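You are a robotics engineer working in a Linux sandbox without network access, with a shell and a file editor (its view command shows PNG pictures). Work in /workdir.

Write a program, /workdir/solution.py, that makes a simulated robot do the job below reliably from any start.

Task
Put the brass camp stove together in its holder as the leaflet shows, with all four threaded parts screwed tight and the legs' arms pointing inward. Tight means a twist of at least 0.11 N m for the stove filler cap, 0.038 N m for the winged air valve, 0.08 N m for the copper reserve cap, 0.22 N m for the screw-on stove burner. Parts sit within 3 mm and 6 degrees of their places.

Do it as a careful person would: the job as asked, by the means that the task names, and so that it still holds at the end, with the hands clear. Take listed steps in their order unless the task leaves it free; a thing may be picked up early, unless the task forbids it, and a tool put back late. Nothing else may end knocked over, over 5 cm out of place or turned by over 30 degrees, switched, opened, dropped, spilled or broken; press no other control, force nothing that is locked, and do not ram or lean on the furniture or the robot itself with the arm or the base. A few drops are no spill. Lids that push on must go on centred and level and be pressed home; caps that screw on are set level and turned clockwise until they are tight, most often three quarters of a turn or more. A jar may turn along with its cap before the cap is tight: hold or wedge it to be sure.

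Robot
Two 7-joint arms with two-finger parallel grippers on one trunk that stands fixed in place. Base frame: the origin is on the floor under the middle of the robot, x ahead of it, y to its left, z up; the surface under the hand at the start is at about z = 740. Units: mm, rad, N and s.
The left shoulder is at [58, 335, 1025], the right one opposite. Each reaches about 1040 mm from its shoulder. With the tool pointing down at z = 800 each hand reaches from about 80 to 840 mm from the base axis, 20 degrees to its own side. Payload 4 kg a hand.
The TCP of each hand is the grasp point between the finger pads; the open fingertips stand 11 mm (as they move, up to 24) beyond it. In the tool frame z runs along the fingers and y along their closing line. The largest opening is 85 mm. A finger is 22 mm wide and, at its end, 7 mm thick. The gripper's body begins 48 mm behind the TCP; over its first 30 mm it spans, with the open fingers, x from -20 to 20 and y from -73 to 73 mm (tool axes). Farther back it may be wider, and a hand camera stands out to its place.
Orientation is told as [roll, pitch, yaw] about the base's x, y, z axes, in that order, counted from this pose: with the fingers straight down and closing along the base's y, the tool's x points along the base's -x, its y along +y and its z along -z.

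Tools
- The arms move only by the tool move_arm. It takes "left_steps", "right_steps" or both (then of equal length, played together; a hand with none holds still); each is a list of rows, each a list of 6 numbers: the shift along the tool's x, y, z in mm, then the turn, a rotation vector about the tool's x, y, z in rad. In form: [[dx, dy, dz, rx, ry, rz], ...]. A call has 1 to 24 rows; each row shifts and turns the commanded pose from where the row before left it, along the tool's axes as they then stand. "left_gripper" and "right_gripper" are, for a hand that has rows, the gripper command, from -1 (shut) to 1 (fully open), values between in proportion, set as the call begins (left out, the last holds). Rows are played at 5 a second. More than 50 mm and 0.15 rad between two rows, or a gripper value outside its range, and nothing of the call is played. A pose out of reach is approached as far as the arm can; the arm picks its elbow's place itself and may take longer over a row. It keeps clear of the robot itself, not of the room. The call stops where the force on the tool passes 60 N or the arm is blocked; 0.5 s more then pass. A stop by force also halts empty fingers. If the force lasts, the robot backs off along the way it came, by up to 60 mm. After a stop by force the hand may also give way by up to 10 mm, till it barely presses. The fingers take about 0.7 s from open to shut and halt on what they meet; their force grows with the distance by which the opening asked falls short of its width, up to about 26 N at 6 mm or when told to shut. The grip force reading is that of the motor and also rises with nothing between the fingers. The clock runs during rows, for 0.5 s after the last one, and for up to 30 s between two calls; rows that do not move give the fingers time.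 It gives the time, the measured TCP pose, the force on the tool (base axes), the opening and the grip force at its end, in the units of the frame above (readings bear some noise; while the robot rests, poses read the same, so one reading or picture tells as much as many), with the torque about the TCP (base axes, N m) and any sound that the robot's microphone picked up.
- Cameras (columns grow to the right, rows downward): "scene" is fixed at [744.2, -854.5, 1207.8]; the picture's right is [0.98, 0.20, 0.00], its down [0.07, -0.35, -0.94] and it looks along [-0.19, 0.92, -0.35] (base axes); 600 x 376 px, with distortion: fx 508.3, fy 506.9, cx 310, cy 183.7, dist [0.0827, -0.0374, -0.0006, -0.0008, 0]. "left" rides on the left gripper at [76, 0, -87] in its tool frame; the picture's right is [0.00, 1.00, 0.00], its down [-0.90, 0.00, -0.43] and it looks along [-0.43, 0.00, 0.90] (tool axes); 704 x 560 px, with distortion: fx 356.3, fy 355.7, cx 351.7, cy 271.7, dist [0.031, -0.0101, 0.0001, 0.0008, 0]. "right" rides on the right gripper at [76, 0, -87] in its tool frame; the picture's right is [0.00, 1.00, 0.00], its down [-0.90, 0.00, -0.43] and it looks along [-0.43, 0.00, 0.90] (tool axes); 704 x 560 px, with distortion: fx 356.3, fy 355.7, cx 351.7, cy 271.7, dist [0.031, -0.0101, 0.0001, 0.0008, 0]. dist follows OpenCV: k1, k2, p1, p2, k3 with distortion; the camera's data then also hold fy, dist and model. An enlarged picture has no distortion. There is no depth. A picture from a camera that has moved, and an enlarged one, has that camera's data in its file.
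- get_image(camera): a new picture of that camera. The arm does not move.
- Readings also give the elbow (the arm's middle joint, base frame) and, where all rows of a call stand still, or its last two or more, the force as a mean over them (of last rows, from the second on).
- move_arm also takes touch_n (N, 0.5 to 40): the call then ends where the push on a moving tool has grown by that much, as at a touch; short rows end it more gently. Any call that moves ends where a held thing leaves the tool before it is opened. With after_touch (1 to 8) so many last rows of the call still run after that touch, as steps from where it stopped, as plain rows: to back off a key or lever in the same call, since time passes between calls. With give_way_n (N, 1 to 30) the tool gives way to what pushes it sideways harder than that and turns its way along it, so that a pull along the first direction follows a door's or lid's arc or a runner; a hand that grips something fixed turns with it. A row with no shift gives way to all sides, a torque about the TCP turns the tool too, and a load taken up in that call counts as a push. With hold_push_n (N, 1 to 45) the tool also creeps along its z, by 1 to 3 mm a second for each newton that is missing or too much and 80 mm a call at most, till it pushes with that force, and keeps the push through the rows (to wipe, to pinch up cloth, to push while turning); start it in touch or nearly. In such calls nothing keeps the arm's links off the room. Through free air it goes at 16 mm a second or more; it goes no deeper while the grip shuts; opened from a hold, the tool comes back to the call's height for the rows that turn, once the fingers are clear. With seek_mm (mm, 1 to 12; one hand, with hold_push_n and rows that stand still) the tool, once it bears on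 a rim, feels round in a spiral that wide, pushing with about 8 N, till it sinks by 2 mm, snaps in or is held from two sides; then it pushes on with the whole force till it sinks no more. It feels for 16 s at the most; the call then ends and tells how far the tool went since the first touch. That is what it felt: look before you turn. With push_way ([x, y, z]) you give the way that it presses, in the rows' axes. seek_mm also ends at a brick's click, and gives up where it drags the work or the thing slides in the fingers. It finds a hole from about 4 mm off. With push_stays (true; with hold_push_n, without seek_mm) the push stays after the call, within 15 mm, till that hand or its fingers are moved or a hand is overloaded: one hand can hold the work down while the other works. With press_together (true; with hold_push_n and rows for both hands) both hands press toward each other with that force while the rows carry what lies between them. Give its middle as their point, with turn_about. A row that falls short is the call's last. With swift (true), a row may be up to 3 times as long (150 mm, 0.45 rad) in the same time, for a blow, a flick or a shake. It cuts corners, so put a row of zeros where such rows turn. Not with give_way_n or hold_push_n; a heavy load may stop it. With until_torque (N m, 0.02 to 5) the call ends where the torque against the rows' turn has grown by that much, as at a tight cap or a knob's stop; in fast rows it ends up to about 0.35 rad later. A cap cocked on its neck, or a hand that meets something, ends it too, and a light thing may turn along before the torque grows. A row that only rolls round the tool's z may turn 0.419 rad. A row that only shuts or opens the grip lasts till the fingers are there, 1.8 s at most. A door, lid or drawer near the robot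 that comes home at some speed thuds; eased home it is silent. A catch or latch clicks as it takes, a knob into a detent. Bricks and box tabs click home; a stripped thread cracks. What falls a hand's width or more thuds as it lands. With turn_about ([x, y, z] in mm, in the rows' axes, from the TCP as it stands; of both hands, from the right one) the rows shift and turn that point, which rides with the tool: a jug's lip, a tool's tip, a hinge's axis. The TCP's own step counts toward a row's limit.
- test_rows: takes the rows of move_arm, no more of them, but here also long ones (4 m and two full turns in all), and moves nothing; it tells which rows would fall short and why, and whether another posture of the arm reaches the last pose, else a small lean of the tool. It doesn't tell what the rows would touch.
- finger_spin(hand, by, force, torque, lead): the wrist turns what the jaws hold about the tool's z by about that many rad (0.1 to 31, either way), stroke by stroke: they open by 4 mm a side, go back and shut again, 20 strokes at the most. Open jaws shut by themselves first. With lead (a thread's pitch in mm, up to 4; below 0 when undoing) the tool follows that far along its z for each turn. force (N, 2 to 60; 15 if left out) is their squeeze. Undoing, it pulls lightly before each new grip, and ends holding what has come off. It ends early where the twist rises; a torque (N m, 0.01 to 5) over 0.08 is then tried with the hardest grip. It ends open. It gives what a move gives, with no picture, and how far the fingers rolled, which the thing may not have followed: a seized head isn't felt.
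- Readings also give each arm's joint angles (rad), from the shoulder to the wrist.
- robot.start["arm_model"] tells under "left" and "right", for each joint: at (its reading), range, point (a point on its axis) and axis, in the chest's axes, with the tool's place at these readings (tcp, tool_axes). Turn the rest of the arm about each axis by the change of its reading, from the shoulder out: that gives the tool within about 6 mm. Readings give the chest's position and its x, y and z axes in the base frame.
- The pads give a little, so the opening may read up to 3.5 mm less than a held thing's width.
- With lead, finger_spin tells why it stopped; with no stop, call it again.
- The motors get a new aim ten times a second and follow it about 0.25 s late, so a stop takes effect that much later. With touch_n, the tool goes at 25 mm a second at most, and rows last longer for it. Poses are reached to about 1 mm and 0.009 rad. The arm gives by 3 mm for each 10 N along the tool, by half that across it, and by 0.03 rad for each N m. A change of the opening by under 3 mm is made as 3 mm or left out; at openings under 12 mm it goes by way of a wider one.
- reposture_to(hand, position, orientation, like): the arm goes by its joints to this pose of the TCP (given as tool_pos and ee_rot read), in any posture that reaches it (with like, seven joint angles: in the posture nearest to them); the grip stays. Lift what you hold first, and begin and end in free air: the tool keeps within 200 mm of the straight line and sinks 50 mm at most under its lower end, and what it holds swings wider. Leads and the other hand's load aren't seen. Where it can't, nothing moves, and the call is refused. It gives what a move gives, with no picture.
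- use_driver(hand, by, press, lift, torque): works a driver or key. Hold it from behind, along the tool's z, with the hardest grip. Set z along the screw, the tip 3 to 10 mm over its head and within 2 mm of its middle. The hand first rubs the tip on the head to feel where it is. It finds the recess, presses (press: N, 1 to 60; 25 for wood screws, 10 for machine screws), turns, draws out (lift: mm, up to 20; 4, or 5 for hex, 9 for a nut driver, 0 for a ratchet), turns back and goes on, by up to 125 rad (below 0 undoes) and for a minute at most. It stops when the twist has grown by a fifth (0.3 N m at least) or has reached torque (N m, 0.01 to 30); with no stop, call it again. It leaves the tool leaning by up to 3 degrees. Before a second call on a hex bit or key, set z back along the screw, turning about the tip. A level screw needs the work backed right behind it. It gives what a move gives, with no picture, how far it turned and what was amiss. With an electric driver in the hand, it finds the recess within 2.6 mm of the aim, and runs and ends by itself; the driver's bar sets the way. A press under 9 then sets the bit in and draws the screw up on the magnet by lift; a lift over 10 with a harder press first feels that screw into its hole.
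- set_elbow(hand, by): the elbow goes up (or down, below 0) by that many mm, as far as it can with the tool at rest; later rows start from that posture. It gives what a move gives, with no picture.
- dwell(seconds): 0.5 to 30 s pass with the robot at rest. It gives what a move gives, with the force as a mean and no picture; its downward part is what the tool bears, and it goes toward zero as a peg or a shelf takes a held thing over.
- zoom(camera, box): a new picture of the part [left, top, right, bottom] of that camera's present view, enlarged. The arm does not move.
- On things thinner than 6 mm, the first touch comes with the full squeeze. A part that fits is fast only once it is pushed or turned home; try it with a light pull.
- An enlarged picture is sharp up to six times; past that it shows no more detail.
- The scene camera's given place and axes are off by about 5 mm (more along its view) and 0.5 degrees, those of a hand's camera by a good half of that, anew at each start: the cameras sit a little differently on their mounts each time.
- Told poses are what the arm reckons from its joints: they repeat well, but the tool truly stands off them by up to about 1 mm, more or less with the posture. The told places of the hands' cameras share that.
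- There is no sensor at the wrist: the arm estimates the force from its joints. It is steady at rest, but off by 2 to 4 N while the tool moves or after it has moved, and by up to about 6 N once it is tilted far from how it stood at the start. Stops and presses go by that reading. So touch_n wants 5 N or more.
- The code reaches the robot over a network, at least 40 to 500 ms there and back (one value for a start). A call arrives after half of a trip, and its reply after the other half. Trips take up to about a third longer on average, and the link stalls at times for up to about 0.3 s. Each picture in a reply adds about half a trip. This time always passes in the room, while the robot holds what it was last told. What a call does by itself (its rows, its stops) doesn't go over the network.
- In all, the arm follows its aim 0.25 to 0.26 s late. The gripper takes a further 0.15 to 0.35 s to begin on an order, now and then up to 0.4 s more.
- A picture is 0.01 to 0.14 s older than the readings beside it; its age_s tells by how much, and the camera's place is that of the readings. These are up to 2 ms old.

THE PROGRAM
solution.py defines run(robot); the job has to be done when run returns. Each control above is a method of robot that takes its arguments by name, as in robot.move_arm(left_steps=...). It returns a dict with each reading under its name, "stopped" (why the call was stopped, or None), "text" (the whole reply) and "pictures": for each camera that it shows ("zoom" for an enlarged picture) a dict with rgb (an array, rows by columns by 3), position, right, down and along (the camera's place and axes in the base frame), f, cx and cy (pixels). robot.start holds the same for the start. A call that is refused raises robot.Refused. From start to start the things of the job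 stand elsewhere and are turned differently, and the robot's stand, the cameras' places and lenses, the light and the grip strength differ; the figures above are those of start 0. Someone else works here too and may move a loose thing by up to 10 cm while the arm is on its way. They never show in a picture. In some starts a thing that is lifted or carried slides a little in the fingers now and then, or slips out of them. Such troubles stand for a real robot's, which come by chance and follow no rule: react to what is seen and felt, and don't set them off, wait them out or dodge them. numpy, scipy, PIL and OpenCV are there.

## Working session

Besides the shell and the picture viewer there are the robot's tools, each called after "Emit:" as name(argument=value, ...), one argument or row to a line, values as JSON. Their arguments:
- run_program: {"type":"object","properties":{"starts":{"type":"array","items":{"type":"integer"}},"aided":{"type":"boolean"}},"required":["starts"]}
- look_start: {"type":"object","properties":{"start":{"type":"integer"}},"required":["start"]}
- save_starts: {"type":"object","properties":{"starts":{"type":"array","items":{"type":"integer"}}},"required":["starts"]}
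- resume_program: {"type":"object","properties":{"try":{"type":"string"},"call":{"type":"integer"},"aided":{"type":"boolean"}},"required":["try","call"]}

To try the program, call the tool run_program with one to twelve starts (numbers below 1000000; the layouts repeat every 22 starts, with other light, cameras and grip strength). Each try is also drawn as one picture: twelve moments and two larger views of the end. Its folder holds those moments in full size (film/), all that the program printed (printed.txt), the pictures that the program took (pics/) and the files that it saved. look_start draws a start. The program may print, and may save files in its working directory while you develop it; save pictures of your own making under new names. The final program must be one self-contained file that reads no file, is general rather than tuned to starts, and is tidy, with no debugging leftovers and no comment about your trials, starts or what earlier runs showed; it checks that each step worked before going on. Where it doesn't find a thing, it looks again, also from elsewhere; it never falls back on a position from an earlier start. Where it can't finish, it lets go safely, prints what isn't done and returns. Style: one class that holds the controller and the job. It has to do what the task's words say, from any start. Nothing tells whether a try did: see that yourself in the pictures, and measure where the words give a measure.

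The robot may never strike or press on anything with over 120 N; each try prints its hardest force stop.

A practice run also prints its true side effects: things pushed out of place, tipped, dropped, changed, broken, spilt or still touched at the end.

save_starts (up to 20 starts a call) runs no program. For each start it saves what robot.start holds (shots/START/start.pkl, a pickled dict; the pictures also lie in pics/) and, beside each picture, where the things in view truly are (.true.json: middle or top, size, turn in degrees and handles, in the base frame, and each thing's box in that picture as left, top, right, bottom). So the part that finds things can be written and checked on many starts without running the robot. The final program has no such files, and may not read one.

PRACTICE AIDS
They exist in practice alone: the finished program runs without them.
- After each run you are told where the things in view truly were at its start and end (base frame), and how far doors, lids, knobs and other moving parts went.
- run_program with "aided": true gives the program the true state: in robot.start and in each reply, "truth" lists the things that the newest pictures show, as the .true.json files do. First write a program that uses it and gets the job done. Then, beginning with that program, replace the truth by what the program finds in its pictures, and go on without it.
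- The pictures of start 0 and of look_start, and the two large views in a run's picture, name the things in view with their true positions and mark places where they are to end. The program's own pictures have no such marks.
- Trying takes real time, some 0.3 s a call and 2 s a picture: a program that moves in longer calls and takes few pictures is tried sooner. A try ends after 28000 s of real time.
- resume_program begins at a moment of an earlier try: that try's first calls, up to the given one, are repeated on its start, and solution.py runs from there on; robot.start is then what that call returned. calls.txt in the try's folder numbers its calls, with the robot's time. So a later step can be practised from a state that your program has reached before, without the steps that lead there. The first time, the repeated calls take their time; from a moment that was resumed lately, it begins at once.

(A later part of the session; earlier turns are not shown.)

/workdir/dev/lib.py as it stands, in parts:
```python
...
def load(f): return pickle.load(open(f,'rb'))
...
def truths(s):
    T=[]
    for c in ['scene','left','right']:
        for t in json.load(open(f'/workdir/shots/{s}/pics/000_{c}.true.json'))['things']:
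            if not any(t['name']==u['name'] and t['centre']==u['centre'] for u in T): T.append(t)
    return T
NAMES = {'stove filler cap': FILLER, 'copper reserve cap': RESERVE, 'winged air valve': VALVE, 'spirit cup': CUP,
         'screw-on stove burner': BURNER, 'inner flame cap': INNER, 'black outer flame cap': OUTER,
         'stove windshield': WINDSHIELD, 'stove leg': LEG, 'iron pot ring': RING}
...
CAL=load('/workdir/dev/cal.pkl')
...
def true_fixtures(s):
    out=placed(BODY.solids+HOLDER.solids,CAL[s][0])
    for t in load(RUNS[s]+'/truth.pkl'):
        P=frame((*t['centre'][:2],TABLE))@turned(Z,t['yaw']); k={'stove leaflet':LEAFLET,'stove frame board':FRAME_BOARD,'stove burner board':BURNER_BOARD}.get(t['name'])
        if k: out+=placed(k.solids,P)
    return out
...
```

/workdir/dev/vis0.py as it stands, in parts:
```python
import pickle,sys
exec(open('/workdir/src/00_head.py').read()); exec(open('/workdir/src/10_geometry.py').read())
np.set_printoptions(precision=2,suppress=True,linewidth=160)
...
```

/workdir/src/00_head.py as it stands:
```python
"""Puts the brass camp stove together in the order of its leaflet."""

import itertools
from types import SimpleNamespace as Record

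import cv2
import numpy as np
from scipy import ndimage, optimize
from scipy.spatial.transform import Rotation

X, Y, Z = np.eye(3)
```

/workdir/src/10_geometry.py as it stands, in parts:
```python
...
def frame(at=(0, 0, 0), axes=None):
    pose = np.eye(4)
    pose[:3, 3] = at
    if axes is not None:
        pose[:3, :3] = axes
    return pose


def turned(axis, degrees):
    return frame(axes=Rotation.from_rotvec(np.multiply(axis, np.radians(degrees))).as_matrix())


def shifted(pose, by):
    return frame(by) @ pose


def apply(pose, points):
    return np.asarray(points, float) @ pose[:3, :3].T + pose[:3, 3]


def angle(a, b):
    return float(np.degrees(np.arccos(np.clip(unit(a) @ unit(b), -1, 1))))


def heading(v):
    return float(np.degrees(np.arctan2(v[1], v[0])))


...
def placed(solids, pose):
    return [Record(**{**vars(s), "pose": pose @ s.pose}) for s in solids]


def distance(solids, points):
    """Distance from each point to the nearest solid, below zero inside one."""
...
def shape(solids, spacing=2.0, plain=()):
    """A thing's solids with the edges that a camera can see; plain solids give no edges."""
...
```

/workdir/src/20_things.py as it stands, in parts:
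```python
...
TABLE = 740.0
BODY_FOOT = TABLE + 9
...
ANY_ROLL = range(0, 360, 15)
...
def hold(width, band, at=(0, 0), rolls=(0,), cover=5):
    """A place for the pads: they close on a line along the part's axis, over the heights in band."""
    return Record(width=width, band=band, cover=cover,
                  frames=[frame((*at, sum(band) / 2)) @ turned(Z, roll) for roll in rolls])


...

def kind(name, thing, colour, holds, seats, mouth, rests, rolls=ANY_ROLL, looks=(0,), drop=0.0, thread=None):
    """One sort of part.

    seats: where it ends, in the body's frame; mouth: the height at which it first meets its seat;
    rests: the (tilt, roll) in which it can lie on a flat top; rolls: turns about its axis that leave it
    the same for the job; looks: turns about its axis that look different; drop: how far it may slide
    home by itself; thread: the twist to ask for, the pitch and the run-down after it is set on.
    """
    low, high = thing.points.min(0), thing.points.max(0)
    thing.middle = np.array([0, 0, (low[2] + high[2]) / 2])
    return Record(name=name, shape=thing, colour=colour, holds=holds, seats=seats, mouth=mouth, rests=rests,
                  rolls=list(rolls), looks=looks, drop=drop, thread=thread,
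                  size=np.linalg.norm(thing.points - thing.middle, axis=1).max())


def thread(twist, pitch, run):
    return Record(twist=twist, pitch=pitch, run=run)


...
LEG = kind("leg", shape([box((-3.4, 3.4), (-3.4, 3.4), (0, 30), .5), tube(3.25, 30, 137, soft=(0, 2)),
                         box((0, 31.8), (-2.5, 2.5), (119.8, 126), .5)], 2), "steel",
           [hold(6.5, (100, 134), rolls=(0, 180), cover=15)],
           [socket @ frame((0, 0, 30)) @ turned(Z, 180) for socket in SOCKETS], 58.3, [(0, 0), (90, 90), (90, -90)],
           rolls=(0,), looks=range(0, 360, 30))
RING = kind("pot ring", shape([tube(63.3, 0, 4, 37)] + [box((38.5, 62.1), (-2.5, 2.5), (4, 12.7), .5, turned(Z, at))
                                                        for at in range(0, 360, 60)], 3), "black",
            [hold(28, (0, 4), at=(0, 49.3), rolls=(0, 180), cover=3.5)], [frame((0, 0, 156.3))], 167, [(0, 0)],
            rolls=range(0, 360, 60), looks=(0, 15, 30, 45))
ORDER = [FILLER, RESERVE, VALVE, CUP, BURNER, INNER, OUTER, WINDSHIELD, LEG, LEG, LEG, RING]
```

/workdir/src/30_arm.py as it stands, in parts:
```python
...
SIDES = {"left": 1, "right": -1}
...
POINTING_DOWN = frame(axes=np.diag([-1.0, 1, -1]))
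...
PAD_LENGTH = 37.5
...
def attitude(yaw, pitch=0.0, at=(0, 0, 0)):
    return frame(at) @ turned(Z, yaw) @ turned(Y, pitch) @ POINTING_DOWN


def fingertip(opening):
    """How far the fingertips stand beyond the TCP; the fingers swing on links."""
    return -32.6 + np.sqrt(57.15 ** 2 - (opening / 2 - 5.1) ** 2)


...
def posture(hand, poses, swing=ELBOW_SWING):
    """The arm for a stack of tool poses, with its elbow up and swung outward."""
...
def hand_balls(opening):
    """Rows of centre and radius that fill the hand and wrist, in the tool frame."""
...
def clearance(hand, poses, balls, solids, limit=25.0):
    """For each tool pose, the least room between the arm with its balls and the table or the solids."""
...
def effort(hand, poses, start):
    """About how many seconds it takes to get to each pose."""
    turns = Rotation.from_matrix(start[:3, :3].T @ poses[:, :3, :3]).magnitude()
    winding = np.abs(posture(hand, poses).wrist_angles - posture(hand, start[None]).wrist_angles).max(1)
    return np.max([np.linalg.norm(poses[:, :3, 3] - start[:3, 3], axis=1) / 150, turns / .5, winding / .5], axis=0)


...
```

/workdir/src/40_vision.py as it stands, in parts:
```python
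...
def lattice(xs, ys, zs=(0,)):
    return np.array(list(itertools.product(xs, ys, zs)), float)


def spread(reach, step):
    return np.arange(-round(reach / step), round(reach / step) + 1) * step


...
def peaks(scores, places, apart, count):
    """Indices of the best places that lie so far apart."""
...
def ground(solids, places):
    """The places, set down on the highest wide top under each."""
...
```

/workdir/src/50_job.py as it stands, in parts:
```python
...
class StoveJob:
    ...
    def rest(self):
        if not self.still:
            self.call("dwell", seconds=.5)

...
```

View /workdir/start0/pics/000_scene.png

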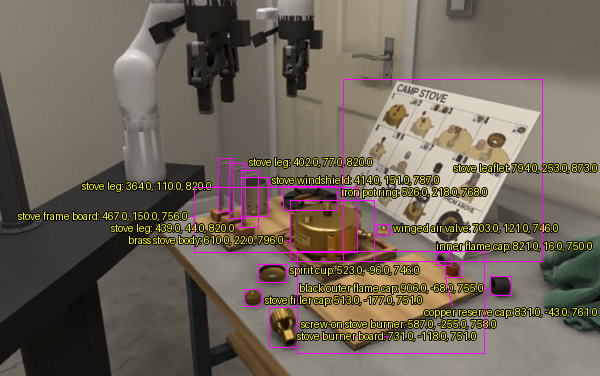

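View /workdir/start0/pics/000_left.png

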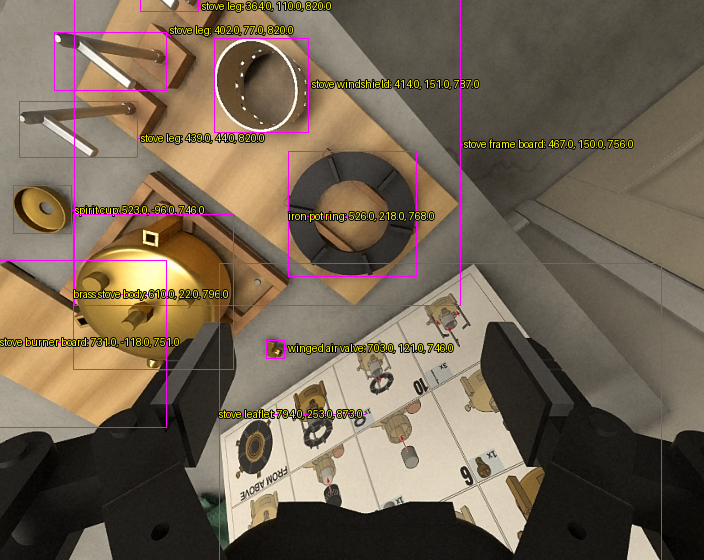

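```bash
cd /workdir && cat runs/008_start10/printed.txt | cut -c1-420 | head -60; ls runs/008_start10 runs/008_start10/pics | head -40; cat runs/008_start10/calls.txt | cut -c1-200 | tail -22
```

```text
go l t 1.6 [ 400  420 1150] err [-0.9 -0.7 -0.5] [ 0.3 -0.2  0.1] sw 0.89 q [-1.25  0.54 -1.72  1.41  0.54  1.78  2.78] 
jump r t 17.4 [ 470. -200.  900.] err [0.5 0.1 0. ] [-0.2  0.1  0.2] sw 0.32 q [-0.09  0.53 -0.58  1.77  0.34  0.95 -2.72] 
grip t 19.0 [470.5, -199.8, 900.2] rot [ 0.2  0.1 59.8] F [0.9, -0.2, 1.2] M [-0.04, 0.28, 0.06] gap 25.2 0.0 
go r t 20.2 [ 470 -200  775] err [-0.2 -0.5  0.1] [-0.  -0.2 -0.3] sw 0.21 q [ 0.1   0.7  -0.29  1.9   0.34  0.58 -2.7 ] 
touch table t 22.3 [469.8, -200.2, 763.7] rot [-0.1 -0.2 60.3] F [-0.1, -0.7, 0.8] M [-0.06, 0.13, 0.27] gap 25.2 0.1 stopped in row 8 (right hand): the force on the tool changed by as much as was asked; the commanded pose now lies on the row's line, as far along as the tool got
 t 23.3 [469.9, -200.2, 763.7] rot [-0.1 -0.2 60.3] F [-0.2, -0.8, 1.0] M [-0.05, 0.13, 0.26] gap 25.2 0.0 
go r t 24.4 [ 470 -200  830] err [0.4 0.  0.1] [-0.   0.1  0.2] sw 0.21 q [ 0.09  0.6  -0.32  1.86  0.27  0.73 -2.65] 
grip t 25.6 [470.4, -200.0, 829.9] rot [ 0.   0.1 59.8] F [1.0, -0.8, -0.2] M [-0.02, 0.17, 0.11] gap 45.2 0.2 
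go r t 26.8 [426. -74. 827.] err [-0.8  0.4  0.3] [0.1 0.2 0.2] sw 0.09 q [ 0.54  0.61 -0.11  1.81  0.1   0.73 -2.8 ] 
go r t 27.7 [426. -74. 767.] err [ 0.3  0.2 -0.6] [ 0.   0.  -0.3] sw 0.05 q [ 0.58  0.72 -0.05  1.85  0.06  0.57 -2.75] 
grip t 29.6 [426.2, -74.0, 767.0] rot [ 0.   0.  60.3] F [0.4, -0.2, 0.3] M [-0.11, 0.15, 0.05] gap 25.2 36.0 
go r t 31.0 [426. -74. 887.] err [ 0.3 -0.9  0.5] [ 0.  -0.1  0.2] sw 0.04 q [ 0.58  0.5  -0.04  1.75  0.02  0.89 -2.72] 
jump r t 35.9 [534.  25. 883.] err [-0.3  0.2  0.3] [-0.  -0.2 -0. ] sw 0.4 q [ 0.41  0.86 -0.48  1.16  0.38  1.21 -1.4 ] 
go r t 36.8 [534.  25. 857.] err [ 0.3  0.3 -0.5] [-0.2  0.2 -0. ] sw 0.38 q [ 0.43  0.89 -0.46  1.19  0.39  1.15 -1.42] 
 t 37.8 [534.4, 25.0, 857.2] rot [  0.2   0.2 150. ] F [1.4, 0.0, 0.8] M [-0.13, 0.23, 0.07] gap 25.2 35.8 
touch t 40.1 [534.1, 24.7, 851.2] rot [  0.3   0.2 150. ] F [-0.2, -1.0, 0.4] M [0.02, 0.23, 0.16] gap 25.2 36.3 stopped in row 7 (right hand): the force on the tool changed by as much as was asked; the commanded pose now lies on the row's line, as far along as the tool got
 t 41.2 [534.2, 24.7, 851.3] rot [  0.2   0.2 150. ] F [-0.3, 1.0, -0.5] M [-0.3, -0.02, 0.05] gap 25.2 35.9 
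push t 42.8 [534.7, 25.0, 847.7] rot [  0.1   0.2 150. ] F [0.2, -1.0, 4.7] M [0.07, 0.28, 0.13] gap 25.2 35.8 
spin t 75.6 [534.8, 25.0, 846.2] rot [  0.6   0.3 150.1] F [0.8, -0.5, 1.4] M [0.08, 0.32, 0.06] gap 38.0 0.1 fingers rolled: 6.283 | strokes: 4
spin t 108.5 [534.3, 25.5, 845.3] rot [  0.8   0.3 150.2] F [0.0, -0.5, 0.4] M [0.06, 0.11, -0.05] gap 38.0 0.1 fingers rolled: 6.283 | strokes: 4
spin t 141.9 [533.7, 25.7, 844.4] rot [  1.5   0.4 150.2] F [-0.4, -0.9, 0.3] M [0.08, 0.05, 0.1] gap 38.0 0.0 fingers rolled: 6.283 | strokes: 4
spin t 154.3 [533.6, 25.5, 844.7] rot [  1.1   0.8 137.8] F [0.4, -0.3, 0.2] M [-0.06, 0.11, -0.02] gap 38.0 0.1 fingers rolled: 0.035 | strokes: 2 | stopped: the twist at the wrist rose to the torque asked for
runs/008_start10:
calls.txt
done.pkl
done.png
film
film.png
held.pkl
held.png
on.pkl
on.png
over.pkl
over.png
pics
printed.txt
solution.py

runs/008_start10/pics:
000_left.json
000_left.png
000_right.json
000_right.png
000_scene.json
000_scene.png
016_zoom.json
016_zoom.png
021_zoom.json
021_zoom.png
026_zoom.json
026_zoom.png
035_zoom.json
035_zoom.png
5 22.3 s move_arm
6 23.3 s dwell
7 24.4 s move_arm
8 25.6 s move_arm
9 26.8 s move_arm
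10 27.7 s move_arm
11 29.6 s move_arm
12 31.0 s move_arm
13 31.0 s zoom
14 35.9 s reposture_to
15 36.8 s move_arm
16 37.8 s dwell
17 37.9 s zoom
18 40.1 s move_arm
19 41.2 s dwell
20 42.8 s move_arm
21 42.8 s zoom
22 75.6 s finger_spin
23 108.5 s finger_spin
24 141.9 s finger_spin
25 154.3 s finger_spin
26 154.4 s zoom
```

```bash
cd /workdir && cat > /tmp/lay.py <<'E'
exec(open('/workdir/dev/lib.py').read())
short={'stove filler cap':'fil','copper reserve cap':'res','winged air valve':'val','spirit cup':'cup','screw-on stove burner':'bur','inner flame cap':'inn','black outer flame cap':'out','stove windshield':'win','iron pot ring':'rin','brass stove body':'BODY'}
for s in range(20):
    T=truths(s)
    print(s,' '.join(f"{short[t['name']]}({t['centre'][0]:.0f},{t['centre'][1]:.0f}{','+str(t['tilt']) if t.get('tilt') else ''})" for n in short for t in T if t['name']==n))
print(truths(0)[0])
E
python3 /tmp/lay.py
```

```text
0 fil(513,-177) res(831,-43) val(703,121,114) cup(523,-96) bur(587,-255,72) inn(821,16,90) out(906,-68,89) win(414,151) rin(526,218) BODY(610,22)
1 fil(494,-11) res(739,4,90) val(767,53,114) cup(422,-60) bur(444,-126,71) inn(646,-144) out(582,-272,90) win(374,190) rin(493,245) BODY(575,57)
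2 fil(486,-186) res(631,-349) val(777,-360,114) cup(670,67) bur(789,-244,45) inn(800,-44) out(551,-196) win(430,-125) rin(497,112) BODY(610,-49)
3 fil(454,17) res(396,-35) val(579,-105,114) cup(641,184) bur(709,32,63) inn(613,-257) out(670,119) win(455,-71) rin(451,224) BODY(575,57)
4 fil(686,-269) res(803,-17) val(596,-74,114) cup(485,147) bur(911,-171,71) inn(805,61) out(751,105) win(530,-126) rin(589,207) BODY(681,22)
5 fil(581,-192) res(471,-292) val(357,-290,103) cup(404,226) bur(569,16,71) inn(234,-200) out(580,-66) win(308,-27) rin(509,162) BODY(447,-16)
6 fil(701,151) res(727,29) val(561,-45,114) cup(430,1) bur(530,30,109) inn(824,-114) out(778,-143) win(386,209) rin(501,271) BODY(610,93)
7 fil(861,103) res(959,-143) val(698,-267,114) cup(586,-17) bur(627,-130,71) inn(705,-168) out(979,-23) win(529,168) rin(631,232) BODY(716,57)
8 fil(689,169) res(754,-35) val(664,-64,114) cup(428,168) bur(528,18,72) inn(764,130) out(542,-58) win(453,49) rin(492,269) BODY(610,93)
9 fil(491,-20) res(693,-83) val(741,-235,114) cup(441,25) bur(588,-52,72) inn(652,-190) out(775,-36) win(475,229) rin(589,294) BODY(681,93)
10 fil(426,-74) res(633,-142) val(491,-79,114) cup(418,14) bur(502,-138,71) inn(742,-165) out(746,78) win(375,152) rin(461,230) BODY(575,57)
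11 fil(629,-286) res(530,-141) val(562,-89,114) cup(473,99) bur(950,-184,71) inn(785,-292) out(711,-376) win(384,-47,19) rin(591,138) BODY(681,-49)
12 fil(791,-244) res(901,-73) val(530,-153,114) cup(456,-78) bur(546,-126,71) inn(686,-264) out(714,83) win(383,134) rin(502,190) BODY(610,22)
13 fil(424,-91) res(498,-144) val(509,-210,114) cup(381,134) bur(839,-105,72) inn(569,-248) out(568,-81,29) win(357,-50,13) rin(458,215) BODY(575,57)
14 fil(841,-91) res(690,-114,90) val(524,-149,114) cup(439,-160) bur(579,-316,71) inn(629,69) out(491,-80) win(407,93) rin(526,148) BODY(610,-49)
15 fil(855,-25) res(798,35) val(698,173,114) cup(514,-67) bur(750,-243,71) inn(643,-211) out(809,-144) win(393,5,18) rin(545,239) BODY(645,57)
16 fil(776,-187) res(509,-17) val(692,137,114) cup(368,-14) bur(424,9,71) inn(461,-61) out(655,-260,29) win(356,186) rin(474,243) BODY(575,57)
17 fil(445,-63) res(423,-253) val(359,-173,114) cup(374,-33) bur(674,-300,72) inn(693,-90) out(660,30) win(496,179) rin(612,171) BODY(547,-16)
18 fil(457,-25) res(479,-76) val(706,218,114) cup(423,21) bur(802,40,72) inn(699,-182) out(626,-211) win(371,273) rin(491,313) BODY(575,128)
19 fil(489,-151) res(761,28) val(553,-206,114) cup(410,160) bur(630,-106,72) inn(845,-94) out(588,-233) win(435,-30) rin(496,253) BODY(575,57)
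{'name': 'spirit cup', 'centre': [523.0, -96.0, 746.0], 'size': [48.0, 48.0, 12.0], 'yaw': -8.0, 'tilt': 0, 'foot_top_z': [740.0, 752.0], 'box': [258, 264, 286, 282]}
```

```bash
cd /workdir && cat > src/35_grasp.py <<'E'


# ---------------------------------------------------------------- choosing grasps

APPROACH = 45.0
BACK = frame((0, 0, -APPROACH))


def grips(hold):
    """Tool poses in a part's frame that put the pads on this hold, their tilts and how poorly they hold."""
    tip, tools, tilts, costs = fingertip(hold.width), [], [], []
    offsets = lattice(spread(9, 3), [0], np.arange(-8.0, 32) - tip)
    line = np.outer(np.arange(*hold.band, .5) + .25 - np.mean(hold.band), Z)
    for tilt in range(-120, 121, 5):
        lean = turned(Y, tilt) @ POINTING_DOWN
        x, _, z = (line @ lean[:3, :3] - offsets[:, None]).T
        cover = np.clip(np.min([11 - abs(x), tip - z, z - tip + PAD_LENGTH], axis=0) / 1.5, 0, 1).sum(0) / 2
        for offset, length in zip(offsets[cover >= hold.cover], cover[cover >= hold.cover]):
            for at in hold.frames:
                tools.append(at @ lean @ frame(offset))
                tilts.append(abs(tilt))
                costs.append(8 * hold.cover / length + abs(offset[0]) / 5 + max(0, offset[2] + tip - 14) / 8)
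    return np.array(tools), np.array(tilts), np.array(costs)


def open_balls(width, gap):
    """The room that the fingers need to close on this width, from a gap at each side."""
    balls = hand_balls(width + 2 * gap)
    balls[:, 2] += fingertip(width) - fingertip(width + 2 * gap)
    balls[balls[:, 3] >= 10, 3] += 3
    return balls


def lean_costs(tools, most):
    lean = np.degrees(np.arccos(np.clip(-tools[..., 2, 2], -1, 1)))
    return np.where(lean > most, np.inf, (lean / 25) ** 2)


def standing_costs(hand, tools, rise, balls, solids, start):
    """What speaks against each tool pose, which is reached from behind and from above; infinite if it fails."""
    costs = np.full(len(tools), np.inf)
    slack = np.min([posture(hand, poses).slack for poses in (tools, tools @ BACK, shifted(tools, Z * rise))], axis=0)
    index = np.flatnonzero(slack > .02)
    for poses, least in ((tools, .7), (tools @ BACK, 5), (shifted(tools, Z * rise), 2), (shifted(tools, Z * 4), 1.2)):
        if not len(index):
            return costs
        room = clearance(hand, poses[index], balls, solids, 5)
        index, room = index[room >= least], room[room >= least]
    if len(index):
        costs[index] = 14 / room + .4 / (slack[index] + .05) + effort(hand, tools[index], start) / 3
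    return costs


def choose_grasp(hand, kind, pose, goal, solids, start, limit):
    """The best way for a hand to take a part to one of the goal's poses, if one costs less than the limit."""
    if len(kind.rolls) > 6:
        pose = frame(pose[:3, 3]) @ turned(Z, heading(pose[:3, 2])) @ turned(Y, angle(pose[:3, 2], Z)) \
            if angle(pose[:3, 2], Z) > 4 else frame(pose[:3, 3])
    picks = np.array([pose @ turned(Z, roll) for roll in kind.rolls])
    around, best = [*solids, *placed(kind.shape.solids, pose)], None
    for hold, (gap, penalty) in itertools.product(kind.holds, ((6, 0), (3, 4))):
        tools, tilts, costs = grips(hold)
        balls = open_balls(hold.width, gap)
        corners = lattice((-11, 11), (-hold.width / 2, hold.width / 2), [fingertip(hold.width)])
        taking, leaving = picks @ tools[:, None], goal.poses @ tools[:, None]
        take = lean_costs(taking, 62) + np.abs(taking[..., 2, 1]) * 40
        take[(taking[..., 2, :3] @ corners.T).min(-1) + taking[..., 2, 3] < TABLE + .7] = np.inf
        leave = lean_costs(leaving, goal.lean) + goal.costs
        leave[(leaving[..., 2, :3] @ corners.T).min(-1) + leaving[..., 2, 3] < TABLE + .7] = np.inf
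        costs = costs + penalty + goal.per_tilt * tilts
        bound = costs + take.min(1) + leave.min(1) + 6
        order = np.argsort(bound)
        for rows in np.array_split(order, np.arange(12, len(order), 12)):
            for table, poses, rise, others in ((take, taking, 30, around), (leave, leaving, goal.rise, solids)):
                rows = rows[costs[rows] + take[rows].min(1) + leave[rows].min(1) < limit]
                row, column = np.nonzero(np.isfinite(table[rows]))
                if len(row):
                    table[rows[row], column] += standing_costs(hand, poses[rows[row], column], rise, balls, others, start)
            for row in rows:
                cost = costs[row] + take[row].min() + leave[row].min()
                if cost < limit:
                    limit = cost
                    best = Record(cost=cost, hand=hand, width=hold.width, gap=gap, goal=goal,
                                  tool=taking[row, take[row].argmin()], end=leaving[row, leave[row].argmin()],
                                  place=goal.poses[leave[row].argmin()])
            if not len(rows) and bound[order[0]] > limit:
                break
    return best
E
```

```text
(no output)
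```

```bash
cd /workdir && python3 - <<'E'
s=open('src/35_grasp.py').read()
a=s.index('def lean_costs'); b=s.index('def standing_costs'); c=s.index('def choose_grasp')
new_lean='''def lean_costs(poses, tools, width, most):
    """For each grip on each pose of a part, the cost of the hand's lean; infinite if it meets the table."""
    up = poses[:, 2] @ tools
    lean = np.degrees(np.arccos(np.clip(-up[..., 2], -1, 1)))
    lowest = up[..., 3] + up[..., 2] * fingertip(width) - 11 * abs(up[..., 0]) - width / 2 * abs(up[..., 1])
    return np.where((lean < most) & (lowest > TABLE + .7), (lean / 25) ** 2 + 30 * abs(up[..., 1]), np.inf)


'''
new_choose='''def choose_grasp(hand, kind, pose, goal, solids, start, limit):
    """The best way for a hand to take a part to one of the goal's poses, if one costs less than the limit."""
    around, best = [*solids, *placed(kind.shape.solids, pose)], None
    if len(kind.rolls) > 6:
        pose = pose @ turned(Z, heading(-pose[2]))
    picks = np.array([pose @ turned(Z, roll) for roll in kind.rolls])
    for hold, (gap, penalty) in itertools.product(kind.holds, ((6, 0), (3, 4))):
        tools, tilts, costs = grips(hold)
        costs = costs + penalty + goal.per_tilt * tilts
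        balls = open_balls(hold.width, gap)
        take = lean_costs(picks, tools, hold.width, 62)
        leave = lean_costs(goal.poses, tools, hold.width, goal.lean) + goal.costs
        bound = costs + take.min(1) + leave.min(1) + 6
        order = np.argsort(bound)
        for rows in np.array_split(order, np.arange(12, len(order), 12)):
            if bound[rows[0]] >= limit:
                break
            for table, poses, rise, others in ((take, picks, 30, around), (leave, goal.poses, goal.rise, solids)):
                rows = rows[costs[rows] + take[rows].min(1) + leave[rows].min(1) < limit]
                row, column = np.nonzero(np.isfinite(table[rows]))
                table[rows[row], column] += standing_costs(hand, poses[column] @ tools[rows[row]], rise, balls,
                                                           others, start)
            for row in rows:
                if costs[row] + take[row].min() + leave[row].min() < limit:
                    limit = costs[row] + take[row].min() + leave[row].min()
                    best = Record(cost=limit, hand=hand, width=hold.width, gap=gap, goal=goal,
                                  tool=picks[take[row].argmin()] @ tools[row],
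                                  end=goal.poses[leave[row].argmin()] @ tools[row],
                                  place=goal.poses[leave[row].argmin()])
    return best


def seat_goal(kind, seat):
    """The poses in which a part may be let go on its seat."""
    lifts = [kind.thread.run] if kind.thread else np.unique(np.linspace(0, kind.drop, 4))
    rolls = ANY_ROLL if kind.thread else kind.rolls
    return Record(poses=np.array([seat @ frame((0, 0, lift)) @ turned(Z, roll) for lift in lifts for roll in rolls]),
                  costs=np.repeat(lifts, len(rolls)) / 2, rise=kind.mouth - kind.seats[0][2, 3] + 10 - lifts[0],
                  lean=95, per_tilt=1.0, final=True)


def stage_goal(kind, tilt, spots, cost):
    """The poses in which a part that now has this tilt may be put aside for a better grasp."""
    rests = [rest for rest in kind.rests if rest[0] == 0 or rest[0] < tilt - 50]
    turns = [turned(Z, way) @ turned(Y, slope) @ turned(Z, roll) @ frame(-kind.shape.middle)
             for slope, roll in rests for way in range(0, 360, 20)]
    poses = np.array([frame(spot - Z * apply(turn, kind.shape.points)[:, 2].min()) @ turn
                      for spot in spots for turn in turns])
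    return Record(poses=poses, costs=cost + 40 * (1 - poses[:, 2, 2]) + np.repeat(np.arange(len(spots)), len(turns)) / 2,
                  rise=25, lean=62, per_tilt=0.0, final=False)


def free_spots(kind, body, outline_points, solids, count=5):
    """Flat places with room round them, among the things on the table, that both hands reach well."""
    spots = ground(solids, body[:3, 3] + lattice(spread(330, 15), spread(330, 15)))
    walls = spatial.ConvexHull(outline_points[:, :2]).equations
    spots = spots[(spots[:, :2] @ walls[:, :2].T + walls[:, 2]).max(1) < -kind.size - 10]
    rim = np.array([turned(Z, at)[:3, 0] for at in range(0, 360, 30)])
    room = np.zeros(len(spots))
    for radius in kind.size + np.array([0, 10, 20, 35, 55, 80]):
        points = spots[:, None] + radius * rim
        level = ground(solids, points.reshape(-1, 3))[:, 2].reshape(len(spots), -1) == spots[:, 2:]
        free = distance(solids, points + Z * (10 + (radius - kind.size) / 3)).min(1) > 7
        room += free & (level.all(1) | (radius > kind.size + 10))
        room[(room < 3) & (radius == kind.size + 20)] = -9
    above = np.array([attitude(0, 0, spot + Z * 70) for spot in spots])
    reach = np.max([np.minimum(posture(hand, above).slack, .6) for hand in SIDES], axis=0)
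    scores = (room + 10 * reach - np.linalg.norm(spots - body[:3, 3], axis=1) / 150) * (room > 0) * (reach > .1)
    return spots[peaks(scores * (distance(solids, spots + Z * 10) > 7), spots, 70, count)]
'''
s=s[:a]+new_lean+s[b:c]+new_choose
s=s.replace('''    costs = np.full(len(tools), np.inf)
    slack = np.min''','''    costs = np.full(len(tools), np.inf)
    if not len(tools):
        return costs
    slack = np.min''')
open('src/35_grasp.py','w').write(s)
h=open('src/00_head.py').read().replace('from scipy import ndimage, optimize','from scipy import optimize, spatial')
open('src/00_head.py','w').write(h)
E
grep -n ndimage src/*.py
cat > /tmp/p1.py <<'E'
exec(open('/workdir/dev/lib.py').read())
POSES=load('dev/poses.pkl')
def show(p,k):
    if p is None: return 'none'
    G=np.linalg.inv(p.place)@p.end
    return f"{p.hand[0]} {'seat' if p.goal.final else 'stage '+str(p.place[:3,3].round())} cost {p.cost:.0f} gap {p.gap} lean {angle(-p.tool[:3,2],Z):.0f}/{angle(-p.end[:3,2],Z):.0f} tip {apply(G,[0,0,fingertip(p.width)]).round(1)} cam {p.tool[2,0]:.1f}/{p.end[2,0]:.1f} z {p.place[2,3]-BODY_FOOT:.0f}"
for s in map(int,sys.argv[1:]):
    body=CAL[s][0]; F=true_fixtures(s); parts={k.name:POSES[s,n] for n,k in NAMES.items()}; print(s,body[:3,3].round())
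    hull=np.vstack([apply(x.pose,np.c_[x.corners,np.zeros(len(x.corners))]) for x in F if x.corners is not None and x.pose[2,2]>.99])
    done=[]; legs=0
    for k in ORDER:
        seat=body@k.seats[legs if k is LEG else 0]; legs+=k is LEG
        O=F+done+[x for j in NAMES.values() if j is not k and j.name in parts for x in placed(j.shape.solids,parts[j.name])]
        pose=parts[k.name]
        for n in range(3):
            t0=time.time(); best=None
            goals=[seat_goal(k,seat)]
            if k not in (LEG,RING): goals.append(stage_goal(k,angle(pose[:3,2],Z),free_spots(k,body,hull,O+placed(k.shape.solids,pose)),18*(1+3*n)))
            for g in goals[::-1]:
                for h in SIDES:
                    best=choose_grasp(h,k,pose,g,O,attitude(0,0,pose[:3,3]+Z*100),best.cost if best else 200) or best
            print(f"  {k.name[:9]:9} {pose[:3,3].round()} {angle(pose[:3,2],Z):3.0f}",show(best,k),f'{time.time()-t0:.1f}s',flush=True)
            if best is None or best.goal.final: break
            pose=best.place
        done+=placed(k.shape.solids,seat)
        if k is not LEG: del parts[k.name]
E
python3 /tmp/p1.py 0 7
```

```text
0 [601.  21. 749.]
  filler ca [ 513. -177.  740.]   1 r seat cost 14 gap 6 lean 1/0 tip [0. 0. 2.] cam 0.0/0.0 z 72 9.1s
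  reserve c [831. -44. 752.]   3 r stage [481. -39. 740.] cost 35 gap 6 lean 23/20 tip [1.  0.  5.9] cam -0.4/-0.3 z -9 17.9s
  reserve c [481. -39. 740.]   0 l seat cost 12 gap 6 lean 0/0 tip [-0.   0.   0.8] cam 0.0/0.0 z 72 8.9s
  air valve [703. 130. 751.] 116 none 0.7s
  spirit cu [523. -96. 740.]   1 l seat cost 12 gap 6 lean 1/0 tip [0.  0.  1.2] cam -0.0/0.0 z 78 2.0s
  burner    [ 600. -278.  750.]  73 r stage [ 646. -159.  752.] cost 35 gap 6 lean 38/35 tip [-8.   0.  27.3] cam -0.6/0.6 z 3 5.7s
  burner    [ 646. -159.  752.]   0 r seat cost 13 gap 6 lean 0/0 tip [ 0.   0.  24.7] cam 0.0/0.0 z 86 5.6s
  inner fla [814.   9. 750.]  91 none 1.3s
  outer fla [894. -71. 754.]  89 none 1.4s
  windshiel [414. 150. 753.]   0 r seat cost 10 gap 6 lean 0/0 tip [ 0.  0. 36.] cam -0.0/0.0 z 66 7.3s
  leg       [390.  64. 751.]   2 l seat cost 14 gap 6 lean 2/0 tip [ -0.  -0. 102.] cam 0.0/0.0 z 30 1.1s
  leg       [390.  64. 751.]   2 l seat cost 12 gap 6 lean 2/0 tip [ -0.   0. 102.] cam 0.0/0.0 z 30 1.0s
  leg       [390.  64. 751.]   2 r seat cost 13 gap 6 lean 2/0 tip [  0.   0. 102.] cam -0.0/0.0 z 30 1.3s
  pot ring  [526. 218. 762.]   0 r seat cost 15 gap 6 lean 0/0 tip [-0.  49.3 -9. ] cam 0.0/0.0 z 156 1.2s
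7 [707.  56. 749.]
  filler ca [862. 102. 741.]   1 l stage [572. 101. 752.] cost 36 gap 6 lean 26/25 tip [-7.1  0.   5.9] cam 0.4/0.4 z 3 2.9s
  filler ca [572. 101. 752.]   0 l seat cost 16 gap 6 lean 0/0 tip [-3.  0.  1.] cam 0.0/0.0 z 72 2.2s
  reserve c [ 960. -142.  740.]   5 r stage [632. -64. 740.] cost 44 gap 6 lean 44/40 tip [ 8.8 -0.  12.2] cam -0.7/-0.6 z -9 1.7s
  reserve c [632. -64. 740.]   0 l seat cost 13 gap 6 lean 0/0 tip [0.  0.  0.8] cam 0.0/0.0 z 72 5.1s
  air valve [ 700. -276.  751.] 115 l seat cost 97 gap 6 lean 50/65 tip [ 0.  -2.   6.5] cam 0.8/-0.9 z 86 0.7sTraceback (most recent call last):
  File "/tmp/p1.py", line 18, in <module>
    if k not in (LEG,RING): goals.append(stage_goal(k,angle(pose[:3,2],Z),free_spots(k,body,hull,O+placed(k.shape.solids,pose)),18*(1+3*n)))
                                         ~~~~~~~~~~^^^^^^^^^^^^^^^^^^^^^^^^^^^^^^^^^^^^^^^^^^^^^^^^^^^^^^^^^^^^^^^^^^^^^^^^^^^^^^^^^^^^^^^^
  File "/workdir/src/35_grasp.py", line 107, in stage_goal
    return Record(poses=poses, costs=cost + 40 * (1 - poses[:, 2, 2]) + np.repeat(np.arange(len(spots)), len(turns)) / 2,
                                                      ~~~~~^^^^^^^^^
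IndexError: too many indices for array: array is 1-dimensional, but 3 were indexed
```

```bash
cd /workdir && cat > src/35_grasp.py <<'E'


# ---------------------------------------------------------------- choosing grasps

BACK = frame((0, 0, -45))


def grips(hold):
    """Tool poses in a part's frame that put the pads on this hold, their tilts and how poorly they hold."""
    tip, tools, tilts, costs = fingertip(hold.width), [], [], []
    offsets = lattice(spread(9, 3), [0], np.arange(-8.0, 32) - tip)
    line = np.outer(np.arange(*hold.band, .5) + .25 - np.mean(hold.band), Z)
    for tilt in hold.tilts:
        lean = turned(Y, tilt) @ POINTING_DOWN
        x, _, z = (line @ lean[:3, :3] - offsets[:, None]).T
        inside = np.min([11 - abs(x), tip - z, z - tip + PAD_LENGTH], axis=0)
        cover, firm = (np.clip(inside / margin, 0, 1).sum(0) / 2 for margin in (1.5, 4))
        enough = cover >= hold.cover
        poor = 6 * hold.cover / firm[enough] + abs(offsets[enough, 0]) / 5 + offsets[enough, 2].clip(-30) / 12 + 2.5
        for at in hold.frames:
            tools += [at @ lean @ frame(offset) for offset in offsets[enough]]
            tilts += [abs(tilt)] * len(poor)
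            costs += list(poor)
    return np.array(tools), np.array(tilts), np.array(costs)


def open_balls(width, gap):
    """The room that the fingers need to close on this width, from a gap at each side."""
    balls = hand_balls(width + 2 * gap)
    balls[:, 2] += fingertip(width) - fingertip(width + 2 * gap)
    balls[balls[:, 3] >= 10, 3] += 3
    return balls


def lean_costs(poses, tools, width, most):
    """For each grip on each pose of a part, the cost of the hand's lean; infinite if it meets the table."""
    up = poses[:, 2] @ tools
    lean = np.degrees(np.arccos(np.clip(-up[..., 2], -1, 1)))
    lowest = up[..., 3] + up[..., 2] * fingertip(width) - 11 * abs(up[..., 0]) - width / 2 * abs(up[..., 1])
    return np.where((lean < most) & (lowest > TABLE + .7), (lean / 25) ** 2 + 30 * abs(up[..., 1]), np.inf)


def standing_costs(hand, tools, rise, balls, solids, start):
    """What speaks against each tool pose, which is reached from behind and from above; infinite if it fails."""
    costs = np.full(len(tools), np.inf)
    slack = np.min([posture(hand, poses).slack for poses in (tools, tools @ BACK, shifted(tools, Z * rise))], axis=0)
    index = np.flatnonzero(slack > .02)
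    for poses, least in ((tools, .7), (tools @ BACK, 5), (shifted(tools, Z * rise), 2), (shifted(tools, Z * 4), 1.2)):
        if not len(index):
            return costs
        room = clearance(hand, poses[index], balls, solids, 5)
        index, room = index[room >= least], room[room >= least]
    if len(index):
        costs[index] = 14 / room + .4 / (slack[index] + .05) + effort(hand, tools[index], start) / 3
    return costs


def choose_grasp(hand, kind, pose, goal, solids, start, limit):
    """The best way for a hand to take a part to one of the goal's poses, if one costs less than the limit."""
    around, best = [*solids, *placed(kind.shape.solids, pose)], None
    if len(kind.rolls) > 6:
        pose = pose @ turned(Z, heading(-pose[2]))
    picks = np.array([pose @ turned(Z, roll) for roll in kind.rolls])
    for hold, (gap, penalty) in itertools.product(goal.holds, ((6, 0), (3, 4))):
        tools, tilts, costs = grips(hold)
        costs = costs + penalty + goal.per_tilt * tilts
        balls = open_balls(hold.width, gap)
        take = lean_costs(picks, tools, hold.width, 62)
        leave = lean_costs(goal.poses, tools, hold.width, goal.lean) + goal.costs
        bound = costs + take.min(1) + leave.min(1) + 9.5
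        order = np.argsort(bound)
        for rows in np.array_split(order, np.cumsum(np.minimum(np.arange(1, len(order) / 8), 16)).astype(int)):
            if not len(rows) or bound[rows[0]] >= limit:
                break
            for table, other, poses, rise, near in ((take, leave, picks, 30, around),
                                                    (leave, take, goal.poses, goal.rise, solids)):
                table[rows] += np.where(table[rows] + (costs[rows] + other[rows].min(1))[:, None] < limit - 3, 0, np.inf)
                row, column = np.nonzero(np.isfinite(table[rows]))
                if len(row):
                    table[rows[row], column] += standing_costs(hand, poses[column] @ tools[rows[row]], rise, balls,
                                                               near, start)
            for row in rows:
                if costs[row] + take[row].min() + leave[row].min() < limit:
                    limit = costs[row] + take[row].min() + leave[row].min()
                    best = Record(cost=limit, hand=hand, width=hold.width, gap=gap, goal=goal,
                                  tool=picks[take[row].argmin()] @ tools[row],
                                  end=goal.poses[leave[row].argmin()] @ tools[row],
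                                  place=goal.poses[leave[row].argmin()])
    return best


def seat_goal(kind, seat):
    """The poses in which a part may be let go on its seat."""
    lifts = [kind.thread.run] if kind.thread else np.unique(np.linspace(0, kind.drop, 4))
    rolls = ANY_ROLL if kind.thread else kind.rolls
    return Record(poses=np.array([seat @ frame((0, 0, lift)) @ turned(Z, roll) for lift in lifts for roll in rolls]),
                  costs=np.repeat(lifts, len(rolls)) / 2, rise=kind.mouth - kind.seats[0][2, 3] + 10 - lifts[0],
                  holds=kind.holds, lean=95, per_tilt=1.0, final=True)


def resting(kind, spot, way, rest):
    """The pose of a part that rests on a spot and points this way."""
    turn = turned(Z, way) @ turned(Y, rest[0]) @ turned(Z, rest[1]) @ frame(-kind.shape.middle)
    return shifted(turn, spot - Z * apply(turn, kind.shape.points)[:, 2].min())


def stand_goal(kind, spots, cost):
    """The poses in which a part may be stood up on the way, for a better grasp."""
    ways = range(0, 360, 20)
    return Record(poses=np.array([resting(kind, spot, way, (0, 0)) for spot in spots for way in ways]),
                  costs=cost + np.repeat(np.arange(len(spots)), len(ways)) / 2, rise=25,
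                  holds=kind.holds, lean=62, per_tilt=0.0, final=False)


def lay_goal(kind, place):
    """The poses in which a part may be laid down on the way, from where it can be stood up."""
    return Record(poses=np.array([place @ turned(Z, roll) for roll in kind.rolls]), costs=0, rise=25,
                  holds=kind.holds + kind.ends, lean=62, per_tilt=0.0, final=False)


def free_spots(kind, body, marks, solids, count=5):
    """Flat places among the marks on the table that have room round them and are well in reach."""
    spots = ground(solids, body[:3, 3] + lattice(spread(360, 12), spread(360, 12)))
    walls = spatial.ConvexHull(marks[:, :2]).equations
    spots = spots[((spots[:, :2] @ walls[:, :2].T + walls[:, 2]).max(1) < -12) & (distance(solids, spots + Z * 10) > 8)]
    rim = np.array([turned(Z, at)[:3, 0] for at in range(0, 360, 24)])
    edge = ground(solids, (spots[:, None] + (kind.size + 3) * rim).reshape(-1, 3))[:, 2].reshape(len(spots), -1)
    spots = spots[(edge == spots[:, 2:]).all(1)]
    room = np.array([(distance(solids, spots[:, None] + (kind.size + out) * rim + Z * (10 + out / 3)) > 7).mean(1)
                     for out in (-kind.size / 2, 4, 16, 30, 50, 80, 120)])
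    above = np.array([attitude(0, 0, spot + Z * 70) for spot in spots])
    reach = np.max([np.minimum(posture(hand, above).slack, .6) for hand in SIDES], axis=0)
    scores = 2 * room.sum(0) + 6 * reach - np.linalg.norm(spots - body[:3, 3], axis=1) / 200
    return spots[peaks(scores * (room[:2].min(0) == 1) * (reach > .1), spots, 60, count)]


def plan_move(kind, pose, seat, spots, solids, starts, detour):
    """The next move of a part: onto its seat, else stood up on a spot, else laid down there.

    starts holds each hand's tool pose and the cost of using that hand; detour is the cost of a further move.
    """
    def best_of(origin, goals):
        best = None
        for (goal, limit), (hand, (start, extra)) in itertools.product(goals, starts.items()):
            found = choose_grasp(hand, kind, origin, goal, solids, start, min(limit, best.cost if best else limit) - extra)
            if found:
                best, found.cost = found, found.cost + extra
        return best

    final = seat_goal(kind, seat)
    goals = [(final, 34)] + [(stand_goal(kind, spots, detour), 200)] * (kind.stands and len(spots) > 0) + [(final, 200)]
    best = best_of(pose, goals)
    for spot, way in itertools.product([] if best else spots[:3], (180, 140, 220, 100, 260)):
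        place = resting(kind, spot, way, max(kind.rests, key=lambda rest: -abs(rest[0] - 90)))
        best = best_of(place, goals[1:]) and best_of(pose, [(lay_goal(kind, place), 200)])
        if best:
            break
    return best
E
python3 - <<'E'
s=open('/workdir/src/20_things.py').read()
s=s.replace('''    return Record(width=width, band=band, cover=cover,
                  frames''','''    return Record(width=width, band=band, cover=cover, tilts=range(-120, 121, 5),
                  frames''')
s=s.replace('''looks=(0,), drop=0.0, thread=None):''','''looks=(0,), drop=0.0, thread=None,
         stands=True):''')
s=s.replace('''    return Record(name=name, shape=thing, colour=colour, holds=holds, seats=seats, mouth=mouth, rests=rests,
                  rolls=list(rolls), looks=looks, drop=drop, thread=thread,
''','''    ends = [Record(width=high[2], band=(-3, 3), cover=4, tilts=range(-40, 41, 10),
                   frames=[frame(thing.middle) @ turned(Z, roll) @ turned(X, side)
                           for roll in {0, holds[0].rolls[0]} for side in (90, -90)])]
    return Record(name=name, shape=thing, colour=colour, holds=holds, ends=ends if stands else [], seats=seats,
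                  mouth=mouth, rests=rests, rolls=list(rolls), looks=looks, drop=drop, thread=thread, stands=stands,
''')
s=s.replace("for roll in {0, holds[0].rolls[0]} for side in (90, -90)])]","for roll in [0] for side in (90, -90)])]").replace("frames=[frame(thing.middle) @ turned(Z, roll) @ turned(X, side)\n                           for roll in [0] for side in (90, -90)])]","frames=[frame(thing.middle) @ turned(X, side) for side in (90, -90)])]")
s=s.replace("[hold(6.5, (100, 134), rolls=(0, 180), cover=15)]","[hold(6.5, (100, 134), rolls=(0, 180), cover=15), hold(6.5, (70, 105), rolls=(90, 270), cover=18)]")
s=s.replace("rolls=(0,), looks=range(0, 360, 30))","rolls=(0,), looks=range(0, 360, 30), stands=False)")
s=s.replace("looks=(0, 15, 30, 45))","looks=(0, 15, 30, 45), stands=False)")
open('/workdir/src/20_things.py','w').write(s)
E
cat > /tmp/p1.py <<'E'
exec(open('/workdir/dev/lib.py').read())
POSES=load('dev/poses.pkl')
def show(p,k):
    if p is None: return 'NONE'
    G=np.linalg.inv(p.place)@p.end
    return f"{p.hand[0]} {'seat' if p.goal.final else 'stage '+str(p.place[:3,3].round())} cost {p.cost:.0f} w {p.width:.0f} gap {p.gap} lean {angle(-p.tool[:3,2],Z):.0f}/{angle(-p.end[:3,2],Z):.0f} tip {apply(G,[0,0,fingertip(p.width)]).round(1)} cam {p.tool[2,0]:.1f}/{p.end[2,0]:.1f} z {p.place[2,3]-BODY_FOOT:.0f}"
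for s in map(int,sys.argv[1:]):
    body=CAL[s][0]; F=true_fixtures(s); parts={k.name:POSES[s,n] for n,k in NAMES.items()}; print(s,body[:3,3].round())
    hull=np.vstack([apply(x.pose,np.c_[x.corners,np.zeros(len(x.corners))]) for x in F if x.corners is not None and x.pose[2,2]>.99]+[p[:3,3] for p in parts.values()])
    done=[]; legs=0
    for k in ORDER:
        seat=body@k.seats[legs if k is LEG else 0]; legs+=k is LEG
        O=F+done+[x for j in NAMES.values() if j is not k and j.name in parts for x in placed(j.shape.solids,parts[j.name])]
        pose=parts[k.name]
        for n in range(4):
            t0=time.time()
            spots=free_spots(k,body,hull,O)
            best=plan_move(k,pose,seat,spots,O,{h:(attitude(0,0,pose[:3,3]+Z*100),0) for h in SIDES},18*(1+2*n))
            if best is None or n or best.cost>22 or time.time()-t0>5: print(f"  {k.name[:6]:6} {pose[:3,3].round()} {angle(pose[:3,2],Z):3.0f}",show(best,k),f'{time.time()-t0:.0f}s',flush=True)
            if best is None or best.goal.final: break
            pose=best.place
        done+=placed(k.shape.solids,seat)
        if k is not LEG: del parts[k.name]
E
(python3 /tmp/p1.py 0 1 > /tmp/a.txt 2>&1 &  python3 /tmp/p1.py 7 11 > /tmp/b.txt 2>&1; wait); cat /tmp/a.txt /tmp/b.txt
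```

```text
0 [601.  21. 749.]
  reserv [831. -44. 752.]   3 l stage [457. -87. 740.] cost 34 w 23 gap 6 lean 28/25 tip [-1.3 -0.   6. ] cam 0.5/0.4 z -9 3s
  reserv [457. -87. 740.]   0 l seat cost 13 w 23 gap 6 lean 0/0 tip [-0.   0.   0.8] cam 0.0/0.0 z 72 1s
  air va [466. -87. 750.] 114 l seat cost 105 w 25 gap 6 lean 49/65 tip [ 0.  -2.   6.5] cam 0.8/-0.9 z 86 1s
  burner [ 600. -278.  750.]  73 r stage [ 517. -135.  740.] cost 35 w 38 gap 6 lean 38/35 tip [-5.2 -0.  31.4] cam -0.6/0.6 z -9 1s
  burner [ 517. -135.  740.]   0 l seat cost 14 w 38 gap 6 lean 0/0 tip [ 0.   0.  28.7] cam 0.0/0.0 z 86 1s
  inner  [814.   9. 750.]  91 r stage [ 490. -111.  750.] cost 16 w 20 gap 6 lean 29/30 tip [-3.5  0.  10.2] cam 0.5/0.5 z 1 5s
  inner  [ 490. -111.  750.]  90 l seat cost 60 w 20 gap 6 lean 60/30 tip [-2.1  0.   5.9] cam 0.9/-0.5 z 128 2s
  outer  [ 528. -123.  755.]  90 l seat cost 54 w 30 gap 6 lean 60/30 tip [-1.  0. 13.] cam 0.9/-0.5 z 117 2s
1 [566.  57. 749.]
  reserv [736.  -4. 751.]  89 l seat cost 99 w 23 gap 6 lean 32/60 tip [-1.5  0.   6.2] cam 0.5/-0.9 z 72 2s
  air va [778.  54. 749.] 115 NONE 24s
  burner [ 430. -147.  749.]  71 l stage [ 518. -123.  740.] cost 35 w 38 gap 6 lean 36/35 tip [ 5.2  0.  31.4] cam 0.6/-0.6 z -9 1s
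  burner [ 518. -123.  740.]   0 l seat cost 14 w 38 gap 6 lean 0/0 tip [ 0.   0.  28.7] cam 0.0/0.0 z 86 1s
  outer  [ 591. -262.  755.]  90 r stage [ 470. -123.  740.] cost 38 w 30 gap 6 lean 50/40 tip [-1.9  0.   9. ] cam -0.8/0.6 z -9 1s
  outer  [ 470. -123.  740.]   0 l seat cost 12 w 30 gap 6 lean 0/0 tip [0.  0.  9.2] cam 0.0/0.0 z 119 1s
7 [707.  56. 749.]
  filler [862. 102. 741.]   1 l stage [563. -76. 740.] cost 35 w 25 gap 6 lean 26/25 tip [-4.  -0.   5.5] cam 0.4/0.4 z -9 1s
  filler [563. -76. 740.]   0 l seat cost 14 w 25 gap 6 lean 0/0 tip [0. 0. 1.] cam 0.0/0.0 z 72 1s
  reserv [ 960. -142.  740.]   5 r stage [563. -76. 740.] cost 44 w 23 gap 6 lean 44/40 tip [ 8.2  0.  13. ] cam -0.7/-0.6 z -9 2s
  reserv [563. -76. 740.]   0 l seat cost 13 w 23 gap 6 lean 0/0 tip [0.  0.  0.8] cam 0.0/0.0 z 72 1s
  air va [ 700. -276.  751.] 115 l seat cost 105 w 25 gap 6 lean 50/65 tip [ 0.  -2.   6.5] cam 0.8/-0.9 z 86 1s
  burner [ 650. -141.  748.]  72 l seat cost 35 w 38 gap 6 lean 62/10 tip [ 1.7  0.  28.9] cam 0.9/-0.2 z 86 2s
  inner  [ 704. -169.  752.]   1 r seat cost 28 w 20 gap 6 lean 9/10 tip [-5.9  0.   7.2] cam -0.2/-0.2 z 122 5s
  outer  [979. -22. 739.]   3 r stage [575. -76. 740.] cost 42 w 30 gap 6 lean 48/45 tip [-0.7 -0.  10.5] cam 0.7/0.7 z -9 3s
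  outer  [575. -76. 740.]   0 l seat cost 18 w 30 gap 6 lean 5/5 tip [0.2 0.  9.3] cam -0.1/-0.1 z 119 3s
  leg    [492.  80. 751.]   3 l seat cost 37 w 6 gap 6 lean 18/15 tip [ 0.9  0.  97.1] cam -0.3/-0.3 z 30 17s
  leg    [492.  80. 751.]   3 l seat cost 34 w 6 gap 6 lean 18/15 tip [-1.8 -0.  98.8] cam 0.3/0.3 z 30 16s
11 [670. -50. 749.]
  air va [551. -84. 750.] 116 NONE 19s
  burner [ 966. -167.  746.]  71 r seat cost 36 w 38 gap 6 lean 61/10 tip [-5.6  0.  35.7] cam 0.9/-0.2 z 86 2s
  windsh [375. -56. 818.] 161 NONE 93s
  leg    [460. -19. 758.]   2 r seat cost 27 w 6 gap 6 lean 10/10 tip [ -3.   -0.  100.3] cam 0.2/0.2 z 30 12s
  leg    [460. -19. 758.]   2 r seat cost 16 w 6 gap 6 lean 2/0 tip [  0.   0. 100.] cam 0.0/0.0 z 30 6s
```

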